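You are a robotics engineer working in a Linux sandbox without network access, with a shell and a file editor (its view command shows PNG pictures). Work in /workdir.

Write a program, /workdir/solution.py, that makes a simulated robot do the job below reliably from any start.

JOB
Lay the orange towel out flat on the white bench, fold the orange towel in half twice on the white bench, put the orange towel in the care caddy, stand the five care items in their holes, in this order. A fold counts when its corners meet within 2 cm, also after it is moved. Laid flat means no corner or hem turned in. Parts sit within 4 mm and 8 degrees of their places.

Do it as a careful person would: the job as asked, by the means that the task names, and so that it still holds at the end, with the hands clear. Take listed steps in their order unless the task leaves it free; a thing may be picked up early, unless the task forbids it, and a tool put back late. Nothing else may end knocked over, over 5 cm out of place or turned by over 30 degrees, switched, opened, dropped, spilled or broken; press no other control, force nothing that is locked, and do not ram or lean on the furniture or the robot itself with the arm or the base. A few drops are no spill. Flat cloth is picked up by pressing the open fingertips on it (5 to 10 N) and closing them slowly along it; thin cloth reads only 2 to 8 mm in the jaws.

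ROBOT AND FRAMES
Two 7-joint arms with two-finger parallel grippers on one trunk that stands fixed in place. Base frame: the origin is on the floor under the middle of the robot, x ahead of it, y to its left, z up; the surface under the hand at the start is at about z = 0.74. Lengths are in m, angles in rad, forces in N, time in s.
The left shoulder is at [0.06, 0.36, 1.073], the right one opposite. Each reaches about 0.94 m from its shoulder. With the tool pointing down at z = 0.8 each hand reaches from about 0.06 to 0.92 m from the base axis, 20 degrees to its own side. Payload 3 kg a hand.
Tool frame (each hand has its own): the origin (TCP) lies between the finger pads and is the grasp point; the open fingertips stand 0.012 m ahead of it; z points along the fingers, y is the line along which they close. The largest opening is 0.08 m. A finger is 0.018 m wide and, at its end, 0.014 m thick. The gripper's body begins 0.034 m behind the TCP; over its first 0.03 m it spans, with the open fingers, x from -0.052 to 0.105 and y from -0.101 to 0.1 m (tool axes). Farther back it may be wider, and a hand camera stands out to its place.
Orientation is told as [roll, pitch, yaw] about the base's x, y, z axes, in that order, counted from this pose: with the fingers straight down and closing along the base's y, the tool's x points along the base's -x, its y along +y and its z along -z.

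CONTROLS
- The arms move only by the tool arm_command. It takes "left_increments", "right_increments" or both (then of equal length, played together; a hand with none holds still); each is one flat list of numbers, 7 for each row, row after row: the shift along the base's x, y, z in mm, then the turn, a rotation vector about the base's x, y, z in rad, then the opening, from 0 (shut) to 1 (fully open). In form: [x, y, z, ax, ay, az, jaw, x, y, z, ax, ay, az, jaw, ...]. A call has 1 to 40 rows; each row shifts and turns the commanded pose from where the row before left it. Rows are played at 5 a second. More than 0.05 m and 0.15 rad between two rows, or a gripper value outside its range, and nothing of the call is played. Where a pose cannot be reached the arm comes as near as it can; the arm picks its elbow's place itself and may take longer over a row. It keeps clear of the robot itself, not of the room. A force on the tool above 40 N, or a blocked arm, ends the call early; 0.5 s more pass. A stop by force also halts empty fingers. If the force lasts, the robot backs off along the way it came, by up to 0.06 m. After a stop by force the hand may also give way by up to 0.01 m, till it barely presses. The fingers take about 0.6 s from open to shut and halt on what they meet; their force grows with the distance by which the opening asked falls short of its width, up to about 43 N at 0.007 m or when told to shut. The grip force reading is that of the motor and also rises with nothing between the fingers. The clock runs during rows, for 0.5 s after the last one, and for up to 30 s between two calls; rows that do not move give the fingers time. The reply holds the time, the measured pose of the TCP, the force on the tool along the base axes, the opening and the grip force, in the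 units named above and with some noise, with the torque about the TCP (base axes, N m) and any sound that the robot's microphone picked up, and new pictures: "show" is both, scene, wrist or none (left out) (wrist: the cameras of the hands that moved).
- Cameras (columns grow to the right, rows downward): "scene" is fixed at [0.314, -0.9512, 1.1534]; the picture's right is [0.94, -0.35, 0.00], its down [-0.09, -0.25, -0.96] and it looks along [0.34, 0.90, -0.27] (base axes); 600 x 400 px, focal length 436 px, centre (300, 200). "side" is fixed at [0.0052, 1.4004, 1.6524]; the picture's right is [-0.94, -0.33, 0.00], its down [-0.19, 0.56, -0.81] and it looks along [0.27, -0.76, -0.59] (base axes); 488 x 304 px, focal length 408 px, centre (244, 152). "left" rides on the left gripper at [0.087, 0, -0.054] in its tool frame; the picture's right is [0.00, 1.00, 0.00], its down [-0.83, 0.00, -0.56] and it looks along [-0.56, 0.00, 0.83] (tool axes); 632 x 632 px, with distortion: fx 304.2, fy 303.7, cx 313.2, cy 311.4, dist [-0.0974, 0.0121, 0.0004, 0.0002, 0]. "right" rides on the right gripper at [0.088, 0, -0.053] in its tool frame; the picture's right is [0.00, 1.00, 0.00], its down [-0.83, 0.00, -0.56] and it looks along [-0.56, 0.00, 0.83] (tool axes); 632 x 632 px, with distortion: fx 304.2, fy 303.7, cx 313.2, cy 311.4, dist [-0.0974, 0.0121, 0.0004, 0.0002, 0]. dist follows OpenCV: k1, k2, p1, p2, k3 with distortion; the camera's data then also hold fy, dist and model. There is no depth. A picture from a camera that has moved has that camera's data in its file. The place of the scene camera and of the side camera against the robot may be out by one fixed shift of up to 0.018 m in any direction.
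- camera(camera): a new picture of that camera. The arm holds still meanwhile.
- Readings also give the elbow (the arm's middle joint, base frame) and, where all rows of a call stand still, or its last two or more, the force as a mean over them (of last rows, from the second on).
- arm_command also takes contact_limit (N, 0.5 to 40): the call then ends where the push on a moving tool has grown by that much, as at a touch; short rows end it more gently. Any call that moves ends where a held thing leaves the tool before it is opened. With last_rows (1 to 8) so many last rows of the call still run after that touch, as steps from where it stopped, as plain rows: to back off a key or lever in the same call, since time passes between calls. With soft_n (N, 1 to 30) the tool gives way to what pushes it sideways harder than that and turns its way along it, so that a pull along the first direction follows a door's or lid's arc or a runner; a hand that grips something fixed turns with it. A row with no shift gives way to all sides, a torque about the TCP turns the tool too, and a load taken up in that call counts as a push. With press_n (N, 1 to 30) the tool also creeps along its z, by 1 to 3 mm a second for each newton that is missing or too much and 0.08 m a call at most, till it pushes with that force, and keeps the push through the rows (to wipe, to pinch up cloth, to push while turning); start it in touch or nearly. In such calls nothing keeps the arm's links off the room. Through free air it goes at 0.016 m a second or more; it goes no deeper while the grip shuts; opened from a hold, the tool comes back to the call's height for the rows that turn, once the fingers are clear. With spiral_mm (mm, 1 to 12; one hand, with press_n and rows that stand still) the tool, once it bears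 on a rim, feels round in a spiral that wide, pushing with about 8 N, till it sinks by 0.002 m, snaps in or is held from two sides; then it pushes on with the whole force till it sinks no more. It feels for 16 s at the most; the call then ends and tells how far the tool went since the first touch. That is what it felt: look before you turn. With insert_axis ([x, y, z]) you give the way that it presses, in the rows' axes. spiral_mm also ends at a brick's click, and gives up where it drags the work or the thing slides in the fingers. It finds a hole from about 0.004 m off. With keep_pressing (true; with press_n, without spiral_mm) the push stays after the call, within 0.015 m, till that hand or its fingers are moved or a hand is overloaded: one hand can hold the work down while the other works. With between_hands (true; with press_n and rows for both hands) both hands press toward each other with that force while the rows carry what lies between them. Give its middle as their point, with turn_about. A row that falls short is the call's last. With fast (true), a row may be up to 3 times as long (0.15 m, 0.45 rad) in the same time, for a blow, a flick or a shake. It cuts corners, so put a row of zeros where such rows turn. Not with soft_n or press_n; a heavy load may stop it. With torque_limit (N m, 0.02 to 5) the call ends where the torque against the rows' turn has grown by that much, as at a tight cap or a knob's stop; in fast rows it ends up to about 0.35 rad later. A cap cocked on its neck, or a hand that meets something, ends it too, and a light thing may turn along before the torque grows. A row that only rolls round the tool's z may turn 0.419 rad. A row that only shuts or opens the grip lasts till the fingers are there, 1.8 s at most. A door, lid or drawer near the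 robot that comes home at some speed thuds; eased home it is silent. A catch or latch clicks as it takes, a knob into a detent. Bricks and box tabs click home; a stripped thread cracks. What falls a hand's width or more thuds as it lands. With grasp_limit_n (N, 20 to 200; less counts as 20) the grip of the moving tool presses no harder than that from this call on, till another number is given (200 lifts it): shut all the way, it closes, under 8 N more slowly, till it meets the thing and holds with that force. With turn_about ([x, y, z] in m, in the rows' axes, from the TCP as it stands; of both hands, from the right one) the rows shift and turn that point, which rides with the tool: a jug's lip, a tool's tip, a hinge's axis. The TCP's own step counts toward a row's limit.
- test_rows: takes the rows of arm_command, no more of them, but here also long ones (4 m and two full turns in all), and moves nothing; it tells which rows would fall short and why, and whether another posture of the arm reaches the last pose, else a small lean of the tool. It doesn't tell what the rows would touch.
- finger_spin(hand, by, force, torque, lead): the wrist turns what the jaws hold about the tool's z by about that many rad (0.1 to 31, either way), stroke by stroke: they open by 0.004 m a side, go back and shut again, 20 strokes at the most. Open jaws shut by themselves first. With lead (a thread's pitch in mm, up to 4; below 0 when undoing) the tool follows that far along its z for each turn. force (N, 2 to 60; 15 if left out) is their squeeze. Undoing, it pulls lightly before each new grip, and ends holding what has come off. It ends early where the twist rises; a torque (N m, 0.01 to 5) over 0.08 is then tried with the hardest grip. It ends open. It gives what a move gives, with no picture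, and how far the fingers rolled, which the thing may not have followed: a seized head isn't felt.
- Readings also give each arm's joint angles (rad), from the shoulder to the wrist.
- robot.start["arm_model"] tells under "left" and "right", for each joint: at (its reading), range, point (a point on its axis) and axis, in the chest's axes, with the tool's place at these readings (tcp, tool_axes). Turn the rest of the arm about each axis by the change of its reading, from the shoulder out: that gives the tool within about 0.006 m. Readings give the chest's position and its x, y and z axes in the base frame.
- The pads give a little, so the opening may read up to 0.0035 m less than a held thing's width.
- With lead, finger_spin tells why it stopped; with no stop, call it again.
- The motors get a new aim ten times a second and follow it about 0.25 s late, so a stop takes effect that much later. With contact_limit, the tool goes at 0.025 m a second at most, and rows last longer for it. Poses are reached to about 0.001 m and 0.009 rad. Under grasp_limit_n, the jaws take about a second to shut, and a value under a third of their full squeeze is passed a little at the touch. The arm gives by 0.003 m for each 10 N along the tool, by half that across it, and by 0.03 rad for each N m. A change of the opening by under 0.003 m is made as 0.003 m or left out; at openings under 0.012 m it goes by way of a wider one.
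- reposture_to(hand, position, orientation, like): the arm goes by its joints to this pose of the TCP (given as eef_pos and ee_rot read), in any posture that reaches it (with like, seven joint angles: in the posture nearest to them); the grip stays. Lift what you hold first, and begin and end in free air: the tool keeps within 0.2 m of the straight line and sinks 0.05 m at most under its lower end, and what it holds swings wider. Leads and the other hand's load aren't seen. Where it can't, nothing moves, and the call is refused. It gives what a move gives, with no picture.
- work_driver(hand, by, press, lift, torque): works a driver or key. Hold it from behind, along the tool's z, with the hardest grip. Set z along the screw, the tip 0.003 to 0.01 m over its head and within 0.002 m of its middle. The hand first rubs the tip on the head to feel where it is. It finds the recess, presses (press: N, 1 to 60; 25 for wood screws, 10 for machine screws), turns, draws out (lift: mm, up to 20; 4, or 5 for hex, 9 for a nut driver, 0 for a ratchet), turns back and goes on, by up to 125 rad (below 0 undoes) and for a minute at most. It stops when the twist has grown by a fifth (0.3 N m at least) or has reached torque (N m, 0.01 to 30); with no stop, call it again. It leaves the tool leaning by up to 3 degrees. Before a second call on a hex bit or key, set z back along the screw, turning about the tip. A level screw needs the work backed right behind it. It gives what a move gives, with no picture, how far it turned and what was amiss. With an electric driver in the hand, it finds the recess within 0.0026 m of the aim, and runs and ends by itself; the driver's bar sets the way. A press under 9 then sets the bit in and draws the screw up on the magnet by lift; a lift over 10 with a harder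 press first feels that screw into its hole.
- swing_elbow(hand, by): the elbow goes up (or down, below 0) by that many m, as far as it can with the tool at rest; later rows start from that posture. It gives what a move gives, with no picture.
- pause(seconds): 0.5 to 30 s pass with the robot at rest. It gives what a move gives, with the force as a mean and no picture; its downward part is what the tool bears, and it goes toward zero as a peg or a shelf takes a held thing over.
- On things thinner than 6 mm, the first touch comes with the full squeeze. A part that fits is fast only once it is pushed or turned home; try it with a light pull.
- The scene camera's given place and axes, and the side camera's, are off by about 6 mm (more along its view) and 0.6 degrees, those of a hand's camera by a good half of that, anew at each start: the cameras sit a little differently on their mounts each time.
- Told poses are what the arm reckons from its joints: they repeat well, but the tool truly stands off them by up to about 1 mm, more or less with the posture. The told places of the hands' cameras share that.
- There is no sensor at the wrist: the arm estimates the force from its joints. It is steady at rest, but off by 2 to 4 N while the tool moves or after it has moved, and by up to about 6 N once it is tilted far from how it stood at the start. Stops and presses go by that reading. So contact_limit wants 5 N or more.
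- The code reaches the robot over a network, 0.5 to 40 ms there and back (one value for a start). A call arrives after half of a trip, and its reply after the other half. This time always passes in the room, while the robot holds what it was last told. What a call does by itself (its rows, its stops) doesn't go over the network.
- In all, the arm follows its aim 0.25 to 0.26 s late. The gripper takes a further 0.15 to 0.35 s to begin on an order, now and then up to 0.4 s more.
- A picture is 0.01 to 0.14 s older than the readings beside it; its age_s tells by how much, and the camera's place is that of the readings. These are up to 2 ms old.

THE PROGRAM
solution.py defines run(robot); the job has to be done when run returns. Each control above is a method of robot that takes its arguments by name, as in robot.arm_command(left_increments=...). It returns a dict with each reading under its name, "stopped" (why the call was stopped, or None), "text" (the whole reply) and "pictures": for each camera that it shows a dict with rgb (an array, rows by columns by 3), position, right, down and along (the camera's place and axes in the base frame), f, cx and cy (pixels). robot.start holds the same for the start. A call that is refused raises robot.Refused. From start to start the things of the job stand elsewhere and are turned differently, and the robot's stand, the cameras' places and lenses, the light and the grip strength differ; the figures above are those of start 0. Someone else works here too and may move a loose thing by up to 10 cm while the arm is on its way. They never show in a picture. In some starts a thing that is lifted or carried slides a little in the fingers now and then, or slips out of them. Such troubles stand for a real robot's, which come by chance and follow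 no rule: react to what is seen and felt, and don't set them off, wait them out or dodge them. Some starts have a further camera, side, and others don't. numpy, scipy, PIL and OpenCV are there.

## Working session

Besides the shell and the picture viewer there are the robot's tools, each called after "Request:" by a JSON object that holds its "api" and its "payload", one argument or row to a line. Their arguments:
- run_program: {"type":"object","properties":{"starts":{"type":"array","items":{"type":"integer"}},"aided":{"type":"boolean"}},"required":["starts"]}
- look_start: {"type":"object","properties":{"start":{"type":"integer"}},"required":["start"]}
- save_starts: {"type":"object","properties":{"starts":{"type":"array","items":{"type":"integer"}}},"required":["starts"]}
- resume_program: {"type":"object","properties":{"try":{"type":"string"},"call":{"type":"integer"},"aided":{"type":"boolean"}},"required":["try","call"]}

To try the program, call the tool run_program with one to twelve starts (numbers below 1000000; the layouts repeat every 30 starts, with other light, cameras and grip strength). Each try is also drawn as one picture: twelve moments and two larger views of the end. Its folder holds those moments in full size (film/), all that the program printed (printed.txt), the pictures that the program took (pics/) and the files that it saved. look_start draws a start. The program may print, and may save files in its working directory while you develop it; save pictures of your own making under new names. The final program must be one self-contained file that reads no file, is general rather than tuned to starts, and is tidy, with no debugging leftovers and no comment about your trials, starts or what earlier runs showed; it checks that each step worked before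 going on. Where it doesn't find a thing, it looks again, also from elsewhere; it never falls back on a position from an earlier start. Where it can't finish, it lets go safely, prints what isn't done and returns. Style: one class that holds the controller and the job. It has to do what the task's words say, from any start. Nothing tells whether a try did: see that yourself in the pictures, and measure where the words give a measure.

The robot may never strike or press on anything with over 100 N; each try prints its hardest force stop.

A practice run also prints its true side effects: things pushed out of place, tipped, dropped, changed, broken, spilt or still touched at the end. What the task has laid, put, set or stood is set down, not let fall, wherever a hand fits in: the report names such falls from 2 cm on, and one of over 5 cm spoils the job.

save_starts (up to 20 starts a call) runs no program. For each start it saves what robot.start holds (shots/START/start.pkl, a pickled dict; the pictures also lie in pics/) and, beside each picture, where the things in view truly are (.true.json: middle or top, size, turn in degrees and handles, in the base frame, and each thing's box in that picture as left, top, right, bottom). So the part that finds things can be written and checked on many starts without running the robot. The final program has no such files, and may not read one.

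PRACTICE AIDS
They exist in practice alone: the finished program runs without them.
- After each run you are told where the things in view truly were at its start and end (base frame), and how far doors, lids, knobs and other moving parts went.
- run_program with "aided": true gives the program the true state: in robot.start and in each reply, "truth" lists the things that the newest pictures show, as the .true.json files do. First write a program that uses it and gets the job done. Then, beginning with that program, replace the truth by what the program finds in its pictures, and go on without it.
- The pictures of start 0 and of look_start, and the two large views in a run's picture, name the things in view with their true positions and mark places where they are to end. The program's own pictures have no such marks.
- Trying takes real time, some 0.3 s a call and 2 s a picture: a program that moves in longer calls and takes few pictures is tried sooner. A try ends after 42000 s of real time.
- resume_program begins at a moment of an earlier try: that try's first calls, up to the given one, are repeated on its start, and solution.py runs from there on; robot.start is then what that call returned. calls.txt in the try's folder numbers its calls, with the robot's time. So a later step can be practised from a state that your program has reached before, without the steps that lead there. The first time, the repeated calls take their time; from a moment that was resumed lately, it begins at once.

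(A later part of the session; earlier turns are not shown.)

Request:
{"api": "run_program", "payload": {
  "starts": [420,421,422,423,424,428,430,432,433,438,440,442],
  "aided": true
}}

```text
start 420: the program ran to its end; ended at 773 s after 391 calls; force stops 0; side effects: none; picture: runs/046_start420/film.png
truly, at the start (base frame, m): orange towel middle [0.44, -0.198, 0.761], its own corners [[0.451, -0.31, 0.747], [0.416, -0.243, 0.741], [0.533, -0.151, 0.754], [0.415, -0.204, 0.741]], 19% lying open; white bench top [0.64, 0.179, 0.74], turned 90.0 degrees; care caddy top [0.415, 0.154, 0.744], turned 90.0 degrees; green solution bottle middle [0.492, 0.349, 0.794], turned -90.0 degrees; mini whitener bottle middle [0.306, 0.349, 0.788], turned -90.0 degrees; round dauber brush middle [0.552, 0.349, 0.79], turned -90.0 degrees; suede eraser middle [0.428, 0.349, 0.779], turned -90.0 degrees; cedar block middle [0.366, 0.349, 0.775], turned -90.0 degrees; care caddy middle [0.445, 0.154, 0.758], turned -90.0 degrees; stock board middle [0.43, 0.349, 0.744], turned -90.0 degrees; folded grey shorts middle [0.436, 0.579, 0.764], turned -89.0 degrees; folded black shorts middle [0.428, 0.576, 0.748], turned -91.0 degrees
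truly, at the end (base frame, m): orange towel middle [0.645, -0.158, 0.747], its own corners [[0.708, -0.097, 0.766], [0.741, -0.207, 0.741], [0.71, -0.054, 0.741], [0.715, -0.065, 0.741]], 29% lying open; white bench top [0.64, 0.179, 0.74], turned 90.0 degrees; care caddy top [0.415, 0.154, 0.744], turned 90.0 degrees; green solution bottle middle [0.492, 0.349, 0.794], turned -90.0 degrees; mini whitener bottle middle [0.306, 0.349, 0.788], turned -90.0 degrees; round dauber brush middle [0.552, 0.349, 0.79], turned -90.0 degrees; suede eraser middle [0.428, 0.349, 0.779], turned -90.0 degrees; cedar block middle [0.366, 0.349, 0.775], turned -90.0 degrees; stock board middle [0.43, 0.349, 0.744], turned -90.0 degrees; care caddy middle [0.445, 0.154, 0.758], turned -90.0 degrees; folded grey shorts middle [0.436, 0.579, 0.764], turned -89.0 degrees
FLAT at 293.4
fold1 13
fold2 74
FLAT at 644.4
fold1 13
fold2 156
<run_path>.Unfinished: time

start 421: the program ran to its end; ended at 307 s after 148 calls; force stops 0; side effects: orange towel is still touched; picture: runs/046_start421/film.png
truly, at the start (base frame, m): orange towel middle [0.44, -0.277, 0.762], its own corners [[0.516, -0.359, 0.751], [0.44, -0.328, 0.741], [0.47, -0.169, 0.741], [0.424, -0.34, 0.745]], 16% lying open; white bench top [0.64, 0.079, 0.74], turned 90.0 degrees; care caddy top [0.415, 0.054, 0.744], turned 90.0 degrees; green solution bottle middle [0.492, 0.249, 0.794], turned -90.0 degrees; mini whitener bottle middle [0.306, 0.249, 0.788], turned -90.0 degrees; round dauber brush middle [0.552, 0.249, 0.79], turned -90.0 degrees; suede eraser middle [0.428, 0.249, 0.779], turned -90.0 degrees; cedar block middle [0.366, 0.249, 0.775], turned -90.0 degrees; care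 caddy middle [0.445, 0.054, 0.758], turned -90.0 degrees; stock board middle [0.43, 0.249, 0.744], turned -90.0 degrees; folded grey shorts middle [0.436, 0.479, 0.764], turned -89.0 degrees; blue work shorts middle [0.862, 0.433, 0.768], its own corners (two of the hem, then the upper outer ends) [[0.907, 0.386, 0.741], [0.894, 0.494, 0.741], [0.912, 0.484, 0.764], [0.949, 0.432, 0.743]], the middle of its top edge [0.869, 0.523, 0.776], 24% lying open; folded black shorts middle [0.428, 0.476, 0.748], turned -91.0 degrees
truly, at the end (base frame, m): orange towel middle [0.485, 0.256, 0.87], its own corners [[0.573, 0.286, 0.754], [0.626, 0.191, 0.741], [0.392, 0.288, 0.814], [0.401, 0.294, 1.097]], 22% lying open; white bench top [0.64, 0.079, 0.74], turned 90.0 degrees; care caddy top [0.415, 0.054, 0.744], turned 90.0 degrees; green solution bottle middle [0.492, 0.249, 0.794], turned -90.0 degrees; mini whitener bottle middle [0.306, 0.249, 0.788], turned -90.0 degrees; round dauber brush middle [0.532, 0.302, 0.755], turned -170.0 degrees; suede eraser middle [0.428, 0.249, 0.779], turned -90.0 degrees; cedar block middle [0.366, 0.249, 0.775], turned -90.0 degrees; stock board middle [0.43, 0.249, 0.744], turned -90.0 degrees; folded grey shorts middle [0.436, 0.479, 0.764], turned -89.0 degrees; folded black shorts middle [0.428, 0.476, 0.748], turned -91.0 degrees; care caddy middle [0.445, 0.054, 0.758], turned -90.0 degrees
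FLAT at 239.3
<run_path>.Unfinished: the towel was not found

start 422: the program ran to its end; ended at 853 s after 396 calls; force stops 0; side effects: orange towel is still touched; picture: runs/046_start422/film.png
truly, at the start (base frame, m): orange towel middle [0.547, -0.396, 0.761], its own corners [[0.556, -0.505, 0.747], [0.524, -0.436, 0.741], [0.602, -0.331, 0.771], [0.499, -0.419, 0.741]], 24% lying open; white bench top [0.69, -0.021, 0.74], turned 90.0 degrees; care caddy top [0.465, -0.046, 0.744], turned 90.0 degrees; green solution bottle middle [0.542, 0.149, 0.794], turned -90.0 degrees; mini whitener bottle middle [0.356, 0.149, 0.788], turned -90.0 degrees; round dauber brush middle [0.602, 0.149, 0.79], turned -90.0 degrees; suede eraser middle [0.491, 0.152, 0.779], turned -153.0 degrees; cedar block middle [0.416, 0.149, 0.775], turned -90.0 degrees; stock board middle [0.48, 0.149, 0.744], turned -90.0 degrees; care caddy middle [0.495, -0.046, 0.758], turned -90.0 degrees; folded grey shorts middle [0.486, 0.379, 0.764], turned -89.0 degrees; folded black shorts middle [0.478, 0.376, 0.748], turned -91.0 degrees
truly, at the end (base frame, m): orange towel middle [0.403, -0.429, 0.751], its own corners [[0.356, -0.191, 0.789], [0.509, -0.409, 0.752], [0.356, -0.638, 0.718], [0.413, -0.546, 0.741]], 33% lying open; white bench top [0.69, -0.021, 0.74], turned 90.0 degrees; green solution bottle middle [0.542, 0.149, 0.794], turned -90.0 degrees; mini whitener bottle middle [0.356, 0.149, 0.788], turned -90.0 degrees; round dauber brush middle [0.602, 0.149, 0.79], turned -90.0 degrees; suede eraser middle [0.491, 0.152, 0.779], turned -153.0 degrees; cedar block middle [0.416, 0.149, 0.775], turned -90.0 degrees; care caddy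 middle [0.495, -0.046, 0.758], turned -90.0 degrees; stock board middle [0.48, 0.149, 0.744], turned -90.0 degrees
FLAT at 277.0
fold1 43
<run_path>.Unfinished: time

start 423: the program ran to its end; ended at 806 s after 367 calls; force stops 1, the hardest at 42 N; side effects: none; picture: runs/046_start423/film.png
truly, at the start (base frame, m): orange towel middle [0.416, -0.301, 0.764], its own corners [[0.49, -0.395, 0.753], [0.424, -0.368, 0.742], [0.441, -0.169, 0.741], [0.397, -0.345, 0.741]], 18% lying open; white bench top [0.64, 0.029, 0.74], turned 90.0 degrees; care caddy top [0.415, 0.004, 0.744], turned 90.0 degrees; green solution bottle middle [0.492, 0.199, 0.794], turned -90.0 degrees; mini whitener bottle middle [0.306, 0.199, 0.788], turned -90.0 degrees; round dauber brush middle [0.552, 0.199, 0.79], turned -90.0 degrees; suede eraser middle [0.441, 0.197, 0.779], turned 171.0 degrees; cedar block middle [0.366, 0.199, 0.775], turned -90.0 degrees; stock board middle [0.43, 0.199, 0.744], turned -90.0 degrees; blue work shorts middle [0.862, 0.383, 0.768], its own corners (two of the hem, then the upper outer ends) [[0.907, 0.336, 0.741], [0.894, 0.444, 0.741], [0.912, 0.434, 0.764], [0.95, 0.382, 0.743]], the middle of its top edge [0.869, 0.473, 0.776], 24% lying open; care caddy middle [0.445, 0.004, 0.758], turned -90.0 degrees; folded grey shorts middle [0.436, 0.429, 0.764], turned -89.0 degrees; folded black shorts middle [0.428, 0.426, 0.748], turned -91.0 degrees
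truly, at the end (base frame, m): orange towel middle [0.453, -0.362, 0.747], its own corners [[0.588, -0.427, 0.741], [0.379, -0.59, 0.739], [0.618, -0.284, 0.741], [0.369, -0.135, 0.744]], 57% lying open; white bench top [0.64, 0.029, 0.74], turned 90.0 degrees; care caddy top [0.415, 0.004, 0.744], turned 90.0 degrees; green solution bottle middle [0.492, 0.199, 0.794], turned -90.0 degrees; mini whitener bottle middle [0.306, 0.199, 0.788], turned -90.0 degrees; round dauber brush middle [0.552, 0.199, 0.79], turned -90.0 degrees; suede eraser middle [0.441, 0.197, 0.779], turned 171.0 degrees; cedar block middle [0.366, 0.199, 0.775], turned -90.0 degrees; folded grey shorts middle [0.436, 0.429, 0.764], turned -89.0 degrees; stock board middle [0.43, 0.199, 0.744], turned -90.0 degrees; folded black shorts middle [0.428, 0.426, 0.748], turned -91.0 degrees
FLAT at 514.1
fold1 38
<run_path>.Unfinished: time

start 424: the program ran to its end; ended at 672 s after 319 calls; force stops 0; side effects: none; picture: runs/046_start424/film.png
truly, at the start (base frame, m): orange towel middle [0.442, -0.176, 0.763], its own corners [[0.517, -0.247, 0.748], [0.443, -0.202, 0.741], [0.473, -0.061, 0.757], [0.424, -0.243, 0.744]], 17% lying open; white bench top [0.64, 0.179, 0.74], turned 90.0 degrees; care caddy top [0.415, 0.154, 0.744], turned 90.0 degrees; green solution bottle middle [0.492, 0.349, 0.794], turned -90.0 degrees; mini whitener bottle middle [0.283, 0.355, 0.788], turned 175.0 degrees; round dauber brush middle [0.552, 0.349, 0.79], turned -90.0 degrees; suede eraser middle [0.428, 0.349, 0.779], turned -90.0 degrees; cedar block middle [0.366, 0.349, 0.775], turned -90.0 degrees; stock board middle [0.43, 0.349, 0.744], turned -90.0 degrees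; folded grey shorts middle [0.436, 0.579, 0.764], turned -89.0 degrees; care caddy middle [0.445, 0.154, 0.758], turned -90.0 degrees; folded black shorts middle [0.428, 0.576, 0.748], turned -91.0 degrees
truly, at the end (base frame, m): orange towel middle [0.38, 0.152, 0.75], its own corners [[0.465, 0.218, 0.752], [0.463, 0.227, 0.753], [0.48, 0.221, 0.753], [0.48, 0.214, 0.746]], 25% lying open; white bench top [0.64, 0.179, 0.74], turned 90.0 degrees; care caddy top [0.415, 0.154, 0.744], turned 90.0 degrees; green solution bottle middle [0.492, 0.349, 0.794], turned -90.0 degrees; mini whitener bottle middle [0.283, 0.355, 0.788], turned 175.0 degrees; round dauber brush middle [0.552, 0.349, 0.79], turned -90.0 degrees; suede eraser middle [0.428, 0.349, 0.779], turned -90.0 degrees; cedar block middle [0.366, 0.349, 0.775], turned -90.0 degrees; care caddy middle [0.445, 0.154, 0.758], turned -90.0 degrees; folded grey shorts middle [0.436, 0.579, 0.764], turned -89.0 degrees; folded black shorts middle [0.428, 0.576, 0.748], turned -91.0 degrees; stock board middle [0.43, 0.349, 0.744], turned -90.0 degrees
FLAT at 523.7
fold1 16
fold2 26
stowed 23

start 428: the program ran to its end; ended at 846 s after 428 calls; force stops 0; side effects: orange towel is still touched; picture: runs/046_start428/film.png
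truly, at the start (base frame, m): orange towel middle [0.543, -0.207, 0.761], its own corners [[0.625, -0.29, 0.753], [0.555, -0.27, 0.743], [0.586, -0.169, 0.758], [0.526, -0.26, 0.741]], 21% lying open; white bench top [0.69, 0.129, 0.74], turned 90.0 degrees; care caddy top [0.465, 0.104, 0.744], turned 90.0 degrees; green solution bottle middle [0.542, 0.299, 0.794], turned -90.0 degrees; mini whitener bottle middle [0.356, 0.299, 0.788], turned -90.0 degrees; round dauber brush middle [0.602, 0.299, 0.79], turned -90.0 degrees; suede eraser middle [0.478, 0.299, 0.779], turned -90.0 degrees; cedar block middle [0.416, 0.299, 0.775], turned -90.0 degrees; stock board middle [0.48, 0.299, 0.744], turned -90.0 degrees; care caddy middle [0.495, 0.104, 0.758], turned -90.0 degrees
truly, at the end (base frame, m): orange towel middle [0.482, -0.267, 0.749], its own corners [[0.406, -0.496, 0.719], [0.596, -0.338, 0.741], [0.412, -0.032, 0.784], [0.627, -0.19, 0.741]], 51% lying open; white bench top [0.69, 0.129, 0.74], turned 90.0 degrees; care caddy top [0.465, 0.104, 0.744], turned 90.0 degrees; green solution bottle middle [0.542, 0.299, 0.794], turned -90.0 degrees; mini whitener bottle middle [0.356, 0.299, 0.788], turned -90.0 degrees; round dauber brush middle [0.602, 0.299, 0.79], turned -90.0 degrees; suede eraser middle [0.478, 0.299, 0.779], turned -90.0 degrees; cedar block middle [0.416, 0.299, 0.775], turned -90.0 degrees; care caddy middle [0.495, 0.104, 0.758], turned -90.0 degrees; stock board middle [0.48, 0.299, 0.744], turned -90.0 degrees
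FLAT at 203.2
fold1 29
fold2 23
stowed 14
FLAT at 644.7
fold1 14
fold2 66
<run_path>.Unfinished: time

start 430: the program ran to its end; ended at 799 s after 384 calls; force stops 1, the hardest at 109 N; side effects: orange towel is still touched; picture: runs/046_start430/film.png
truly, at the start (base frame, m): orange towel middle [0.576, -0.363, 0.762], its own corners [[0.627, -0.463, 0.745], [0.567, -0.425, 0.741], [0.592, -0.228, 0.755], [0.555, -0.412, 0.761]], 23% lying open; white bench top [0.69, -0.021, 0.74], turned 90.0 degrees; care caddy top [0.465, -0.046, 0.744], turned 90.0 degrees; green solution bottle middle [0.542, 0.149, 0.794], turned -90.0 degrees; mini whitener bottle middle [0.335, 0.105, 0.788], turned 180.0 degrees; round dauber brush middle [0.602, 0.149, 0.79], turned -90.0 degrees; suede eraser middle [0.478, 0.149, 0.779], turned -90.0 degrees; cedar block middle [0.416, 0.149, 0.775], turned -90.0 degrees; stock board middle [0.48, 0.149, 0.744], turned -90.0 degrees; care caddy middle [0.495, -0.046, 0.758], turned -90.0 degrees; folded grey shorts middle [0.486, 0.379, 0.764], turned -89.0 degrees; folded black shorts middle [0.478, 0.376, 0.748], turned -91.0 degrees
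truly, at the end (base frame, m): orange towel middle [0.607, -0.426, 0.748], its own corners [[0.667, -0.185, 0.774], [0.504, -0.394, 0.741], [0.617, -0.662, 0.73], [0.448, -0.494, 0.746]], 50% lying open; white bench top [0.69, -0.021, 0.74], turned 90.0 degrees; care caddy top [0.465, -0.046, 0.744], turned 90.0 degrees; green solution bottle middle [0.542, 0.149, 0.794], turned -90.0 degrees; mini whitener bottle middle [0.335, 0.105, 0.788], turned 180.0 degrees; round dauber brush middle [0.602, 0.149, 0.79], turned -90.0 degrees; suede eraser middle [0.478, 0.149, 0.779], turned -90.0 degrees; cedar block middle [0.416, 0.149, 0.775], turned -90.0 degrees; care caddy middle [0.495, -0.046, 0.758], turned -90.0 degrees; stock board middle [0.48, 0.149, 0.744], turned -90.0 degrees
FLAT at 238.7
fold1 48
<run_path>.Unfinished: time

start 432: the program ran to its end; ended at 774 s after 348 calls; force stops 0; side effects: none; picture: runs/046_start432/film.png
truly, at the start (base frame, m): orange towel middle [0.528, -0.317, 0.761], its own corners [[0.596, -0.402, 0.75], [0.532, -0.385, 0.741], [0.583, -0.241, 0.741], [0.498, -0.347, 0.741]], 18% lying open; white bench top [0.64, 0.029, 0.74], turned 90.0 degrees; care caddy top [0.415, 0.004, 0.744], turned 90.0 degrees; green solution bottle middle [0.492, 0.199, 0.794], turned -90.0 degrees; mini whitener bottle middle [0.306, 0.199, 0.788], turned -90.0 degrees; round dauber brush middle [0.552, 0.199, 0.79], turned -90.0 degrees; suede eraser middle [0.413, 0.202, 0.779], turned -177.0 degrees; cedar block middle [0.366, 0.199, 0.775], turned -90.0 degrees; care caddy middle [0.445, 0.004, 0.758], turned -90.0 degrees; stock board middle [0.43, 0.199, 0.744], turned -90.0 degrees
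truly, at the end (base frame, m): orange towel middle [0.555, -0.339, 0.743], its own corners [[0.411, -0.537, 0.742], [0.697, -0.512, 0.764], [0.655, -0.148, 0.741], [0.47, -0.176, 0.746]], 91% lying open; white bench top [0.64, 0.029, 0.74], turned 90.0 degrees; care caddy top [0.415, 0.004, 0.744], turned 90.0 degrees; green solution bottle middle [0.492, 0.199, 0.794], turned -90.0 degrees; mini whitener bottle middle [0.306, 0.199, 0.788], turned -90.0 degrees; round dauber brush middle [0.552, 0.199, 0.79], turned -90.0 degrees; suede eraser middle [0.413, 0.202, 0.779], turned -177.0 degrees; cedar block middle [0.366, 0.199, 0.775], turned -90.0 degrees; folded grey shorts middle [0.436, 0.429, 0.764], turned -89.0 degrees; stock board middle [0.43, 0.199, 0.744], turned -90.0 degrees; folded black shorts middle [0.428, 0.426, 0.748], turned -91.0 degrees
<run_path>.Unfinished: time

start 433: the program ran to its end; ended at 791 s after 382 calls; force stops 1, the hardest at 40 N; side effects: none; picture: runs/046_start433/film.png
truly, at the start (base frame, m): orange towel middle [0.525, -0.383, 0.76], its own corners [[0.595, -0.49, 0.743], [0.531, -0.451, 0.741], [0.456, -0.201, 0.741], [0.512, -0.395, 0.741]], 28% lying open; white bench top [0.64, -0.021, 0.74], turned 90.0 degrees; care caddy top [0.415, -0.046, 0.744], turned 90.0 degrees; green solution bottle middle [0.492, 0.149, 0.794], turned -90.0 degrees; mini whitener bottle middle [0.285, 0.151, 0.788], turned 26.0 degrees; round dauber brush middle [0.552, 0.149, 0.79], turned -90.0 degrees; suede eraser middle [0.428, 0.149, 0.779], turned -90.0 degrees; cedar block middle [0.366, 0.149, 0.775], turned -90.0 degrees; care caddy middle [0.445, -0.046, 0.758], turned -90.0 degrees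; stock board middle [0.43, 0.149, 0.744], turned -90.0 degrees; folded grey shorts middle [0.436, 0.379, 0.764], turned -89.0 degrees
truly, at the end (base frame, m): orange towel middle [0.472, -0.271, 0.758], its own corners [[0.413, -0.221, 0.744], [0.511, -0.186, 0.766], [0.524, -0.413, 0.745], [0.465, -0.198, 0.741]], 21% lying open; white bench top [0.64, -0.021, 0.74], turned 90.0 degrees; care caddy top [0.415, -0.046, 0.744], turned 90.0 degrees; green solution bottle middle [0.492, 0.149, 0.794], turned -90.0 degrees; mini whitener bottle middle [0.285, 0.151, 0.788], turned 26.0 degrees; round dauber brush middle [0.552, 0.149, 0.79], turned -90.0 degrees; suede eraser middle [0.428, 0.149, 0.779], turned -90.0 degrees; cedar block middle [0.366, 0.149, 0.775], turned -90.0 degrees; folded grey shorts middle [0.436, 0.379, 0.764], turned -89.0 degrees; folded black shorts middle [0.428, 0.376, 0.748], turned -91.0 degrees; stock board middle [0.43, 0.149, 0.744], turned -90.0 degrees
<run_path>.Unfinished: time

start 438: the program ran to its end; ended at 852 s after 429 calls; force stops 0; side effects: none; picture: runs/046_start438/film.png
truly, at the start (base frame, m): orange towel middle [0.589, -0.186, 0.759], its own corners [[0.625, -0.29, 0.741], [0.578, -0.236, 0.741], [0.672, -0.149, 0.755], [0.528, -0.164, 0.741]], 23% lying open; white bench top [0.69, 0.179, 0.74], turned 90.0 degrees; care caddy top [0.465, 0.154, 0.744], turned 90.0 degrees; green solution bottle middle [0.542, 0.349, 0.794], turned -90.0 degrees; mini whitener bottle middle [0.356, 0.349, 0.788], turned -90.0 degrees; round dauber brush middle [0.602, 0.349, 0.79], turned -90.0 degrees; suede eraser middle [0.478, 0.349, 0.779], turned -90.0 degrees; cedar block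 middle [0.416, 0.349, 0.775], turned -90.0 degrees; care caddy middle [0.495, 0.154, 0.758], turned -90.0 degrees; stock board middle [0.48, 0.349, 0.744], turned -90.0 degrees; folded grey shorts middle [0.486, 0.579, 0.764], turned -89.0 degrees
truly, at the end (base frame, m): orange towel middle [0.43, 0.156, 0.749], its own corners [[0.521, 0.225, 0.745], [0.535, 0.217, 0.754], [0.511, 0.231, 0.745], [0.512, 0.219, 0.759]], 26% lying open; white bench top [0.69, 0.179, 0.74], turned 90.0 degrees; care caddy top [0.465, 0.154, 0.744], turned 90.0 degrees; green solution bottle middle [0.542, 0.349, 0.794], turned -90.0 degrees; mini whitener bottle middle [0.356, 0.349, 0.788], turned -90.0 degrees; round dauber brush middle [0.602, 0.349, 0.79], turned -90.0 degrees; suede eraser middle [0.478, 0.349, 0.779], turned -90.0 degrees; cedar block middle [0.416, 0.349, 0.775], turned -90.0 degrees; care caddy middle [0.495, 0.154, 0.758], turned -90.0 degrees; folded grey shorts middle [0.486, 0.579, 0.764], turned -89.0 degrees; folded black shorts middle [0.478, 0.576, 0.748], turned -91.0 degrees; stock board middle [0.48, 0.349, 0.744], turned -90.0 degrees
FLAT at 326.5
fold1 20
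fold2 81
FLAT at 690.8
fold1 26
fold2 55
stowed 29

start 440: the program ran to its end; ended at 791 s after 389 calls; force stops 0; side effects: none; picture: runs/046_start440/film.png
truly, at the start (base frame, m): orange towel middle [0.641, -0.362, 0.764], its own corners [[0.681, -0.466, 0.746], [0.619, -0.394, 0.741], [0.705, -0.286, 0.763], [0.61, -0.406, 0.741]], 19% lying open; white bench top [0.74, 0.029, 0.74], turned 90.0 degrees; care caddy top [0.515, 0.004, 0.744], turned 90.0 degrees; green solution bottle middle [0.592, 0.199, 0.794], turned -90.0 degrees; mini whitener bottle middle [0.406, 0.199, 0.788], turned -90.0 degrees; round dauber brush middle [0.652, 0.199, 0.79], turned -90.0 degrees; suede eraser middle [0.528, 0.199, 0.779], turned -90.0 degrees; cedar block middle [0.466, 0.199, 0.775], turned -90.0 degrees; stock board middle [0.53, 0.199, 0.744], turned -90.0 degrees; care caddy middle [0.545, 0.004, 0.758], turned -90.0 degrees; folded grey shorts middle [0.536, 0.429, 0.764], turned -89.0 degrees; folded black shorts middle [0.528, 0.426, 0.748], turned -91.0 degrees
truly, at the end (base frame, m): orange towel middle [0.608, -0.29, 0.746], its own corners [[0.675, -0.241, 0.762], [0.655, -0.182, 0.745], [0.676, -0.21, 0.746], [0.665, -0.197, 0.741]], 25% lying open; white bench top [0.74, 0.029, 0.74], turned 90.0 degrees; care caddy top [0.515, 0.004, 0.744], turned 90.0 degrees; green solution bottle middle [0.592, 0.199, 0.794], turned -90.0 degrees; mini whitener bottle middle [0.406, 0.199, 0.788], turned -90.0 degrees; round dauber brush middle [0.652, 0.199, 0.79], turned -90.0 degrees; suede eraser middle [0.528, 0.199, 0.779], turned -90.0 degrees; cedar block middle [0.466, 0.199, 0.775], turned -90.0 degrees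; folded grey shorts middle [0.536, 0.429, 0.764], turned -89.0 degrees; stock board middle [0.53, 0.199, 0.744], turned -90.0 degrees; folded black shorts middle [0.528, 0.426, 0.748], turned -91.0 degrees
FLAT at 286.3
fold1 13
fold2 65
FLAT at 685.5
fold1 30
fold2 65
<run_path>.Unfinished: time

start 442: the program ran to its end; ended at 802 s after 379 calls; force stops 0; side effects: none; picture: runs/046_start442/film.png
truly, at the start (base frame, m): orange towel middle [0.566, -0.249, 0.761], its own corners [[0.637, -0.334, 0.748], [0.563, -0.308, 0.741], [0.583, -0.108, 0.741], [0.554, -0.281, 0.741]], 19% lying open; white bench top [0.69, 0.129, 0.74], turned 90.0 degrees; care caddy top [0.465, 0.104, 0.744], turned 90.0 degrees; green solution bottle middle [0.542, 0.299, 0.794], turned -90.0 degrees; mini whitener bottle middle [0.356, 0.299, 0.788], turned -90.0 degrees; round dauber brush middle [0.602, 0.299, 0.79], turned -90.0 degrees; suede eraser middle [0.478, 0.299, 0.779], turned -90.0 degrees; cedar block middle [0.416, 0.299, 0.775], turned -90.0 degrees; stock board middle [0.48, 0.299, 0.744], turned -90.0 degrees; care caddy middle [0.495, 0.104, 0.758], turned -90.0 degrees; folded grey shorts middle [0.486, 0.529, 0.764], turned -89.0 degrees; folded black shorts middle [0.478, 0.526, 0.748], turned -91.0 degrees
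truly, at the end (base frame, m): orange towel middle [0.576, -0.178, 0.743], its own corners [[0.717, -0.374, 0.741], [0.429, -0.358, 0.752], [0.432, -0.015, 0.744], [0.669, -0.052, 0.755]], 88% lying open; white bench top [0.69, 0.129, 0.74], turned 90.0 degrees; care caddy top [0.465, 0.104, 0.744], turned 90.0 degrees; green solution bottle middle [0.542, 0.299, 0.794], turned -90.0 degrees; mini whitener bottle middle [0.356, 0.299, 0.788], turned -90.0 degrees; round dauber brush middle [0.602, 0.299, 0.79], turned -90.0 degrees; suede eraser middle [0.478, 0.299, 0.779], turned -90.0 degrees; cedar block middle [0.416, 0.299, 0.775], turned -90.0 degrees; stock board middle [0.48, 0.299, 0.744], turned -90.0 degrees; folded grey shorts middle [0.486, 0.529, 0.764], turned -89.0 degrees; care caddy middle [0.495, 0.104, 0.758], turned -90.0 degrees; folded black shorts middle [0.478, 0.526, 0.748], turned -91.0 degrees
FLAT at 392.7
fold1 23
fold2 43
stowed 44
<run_path>.Unfinished: time
```

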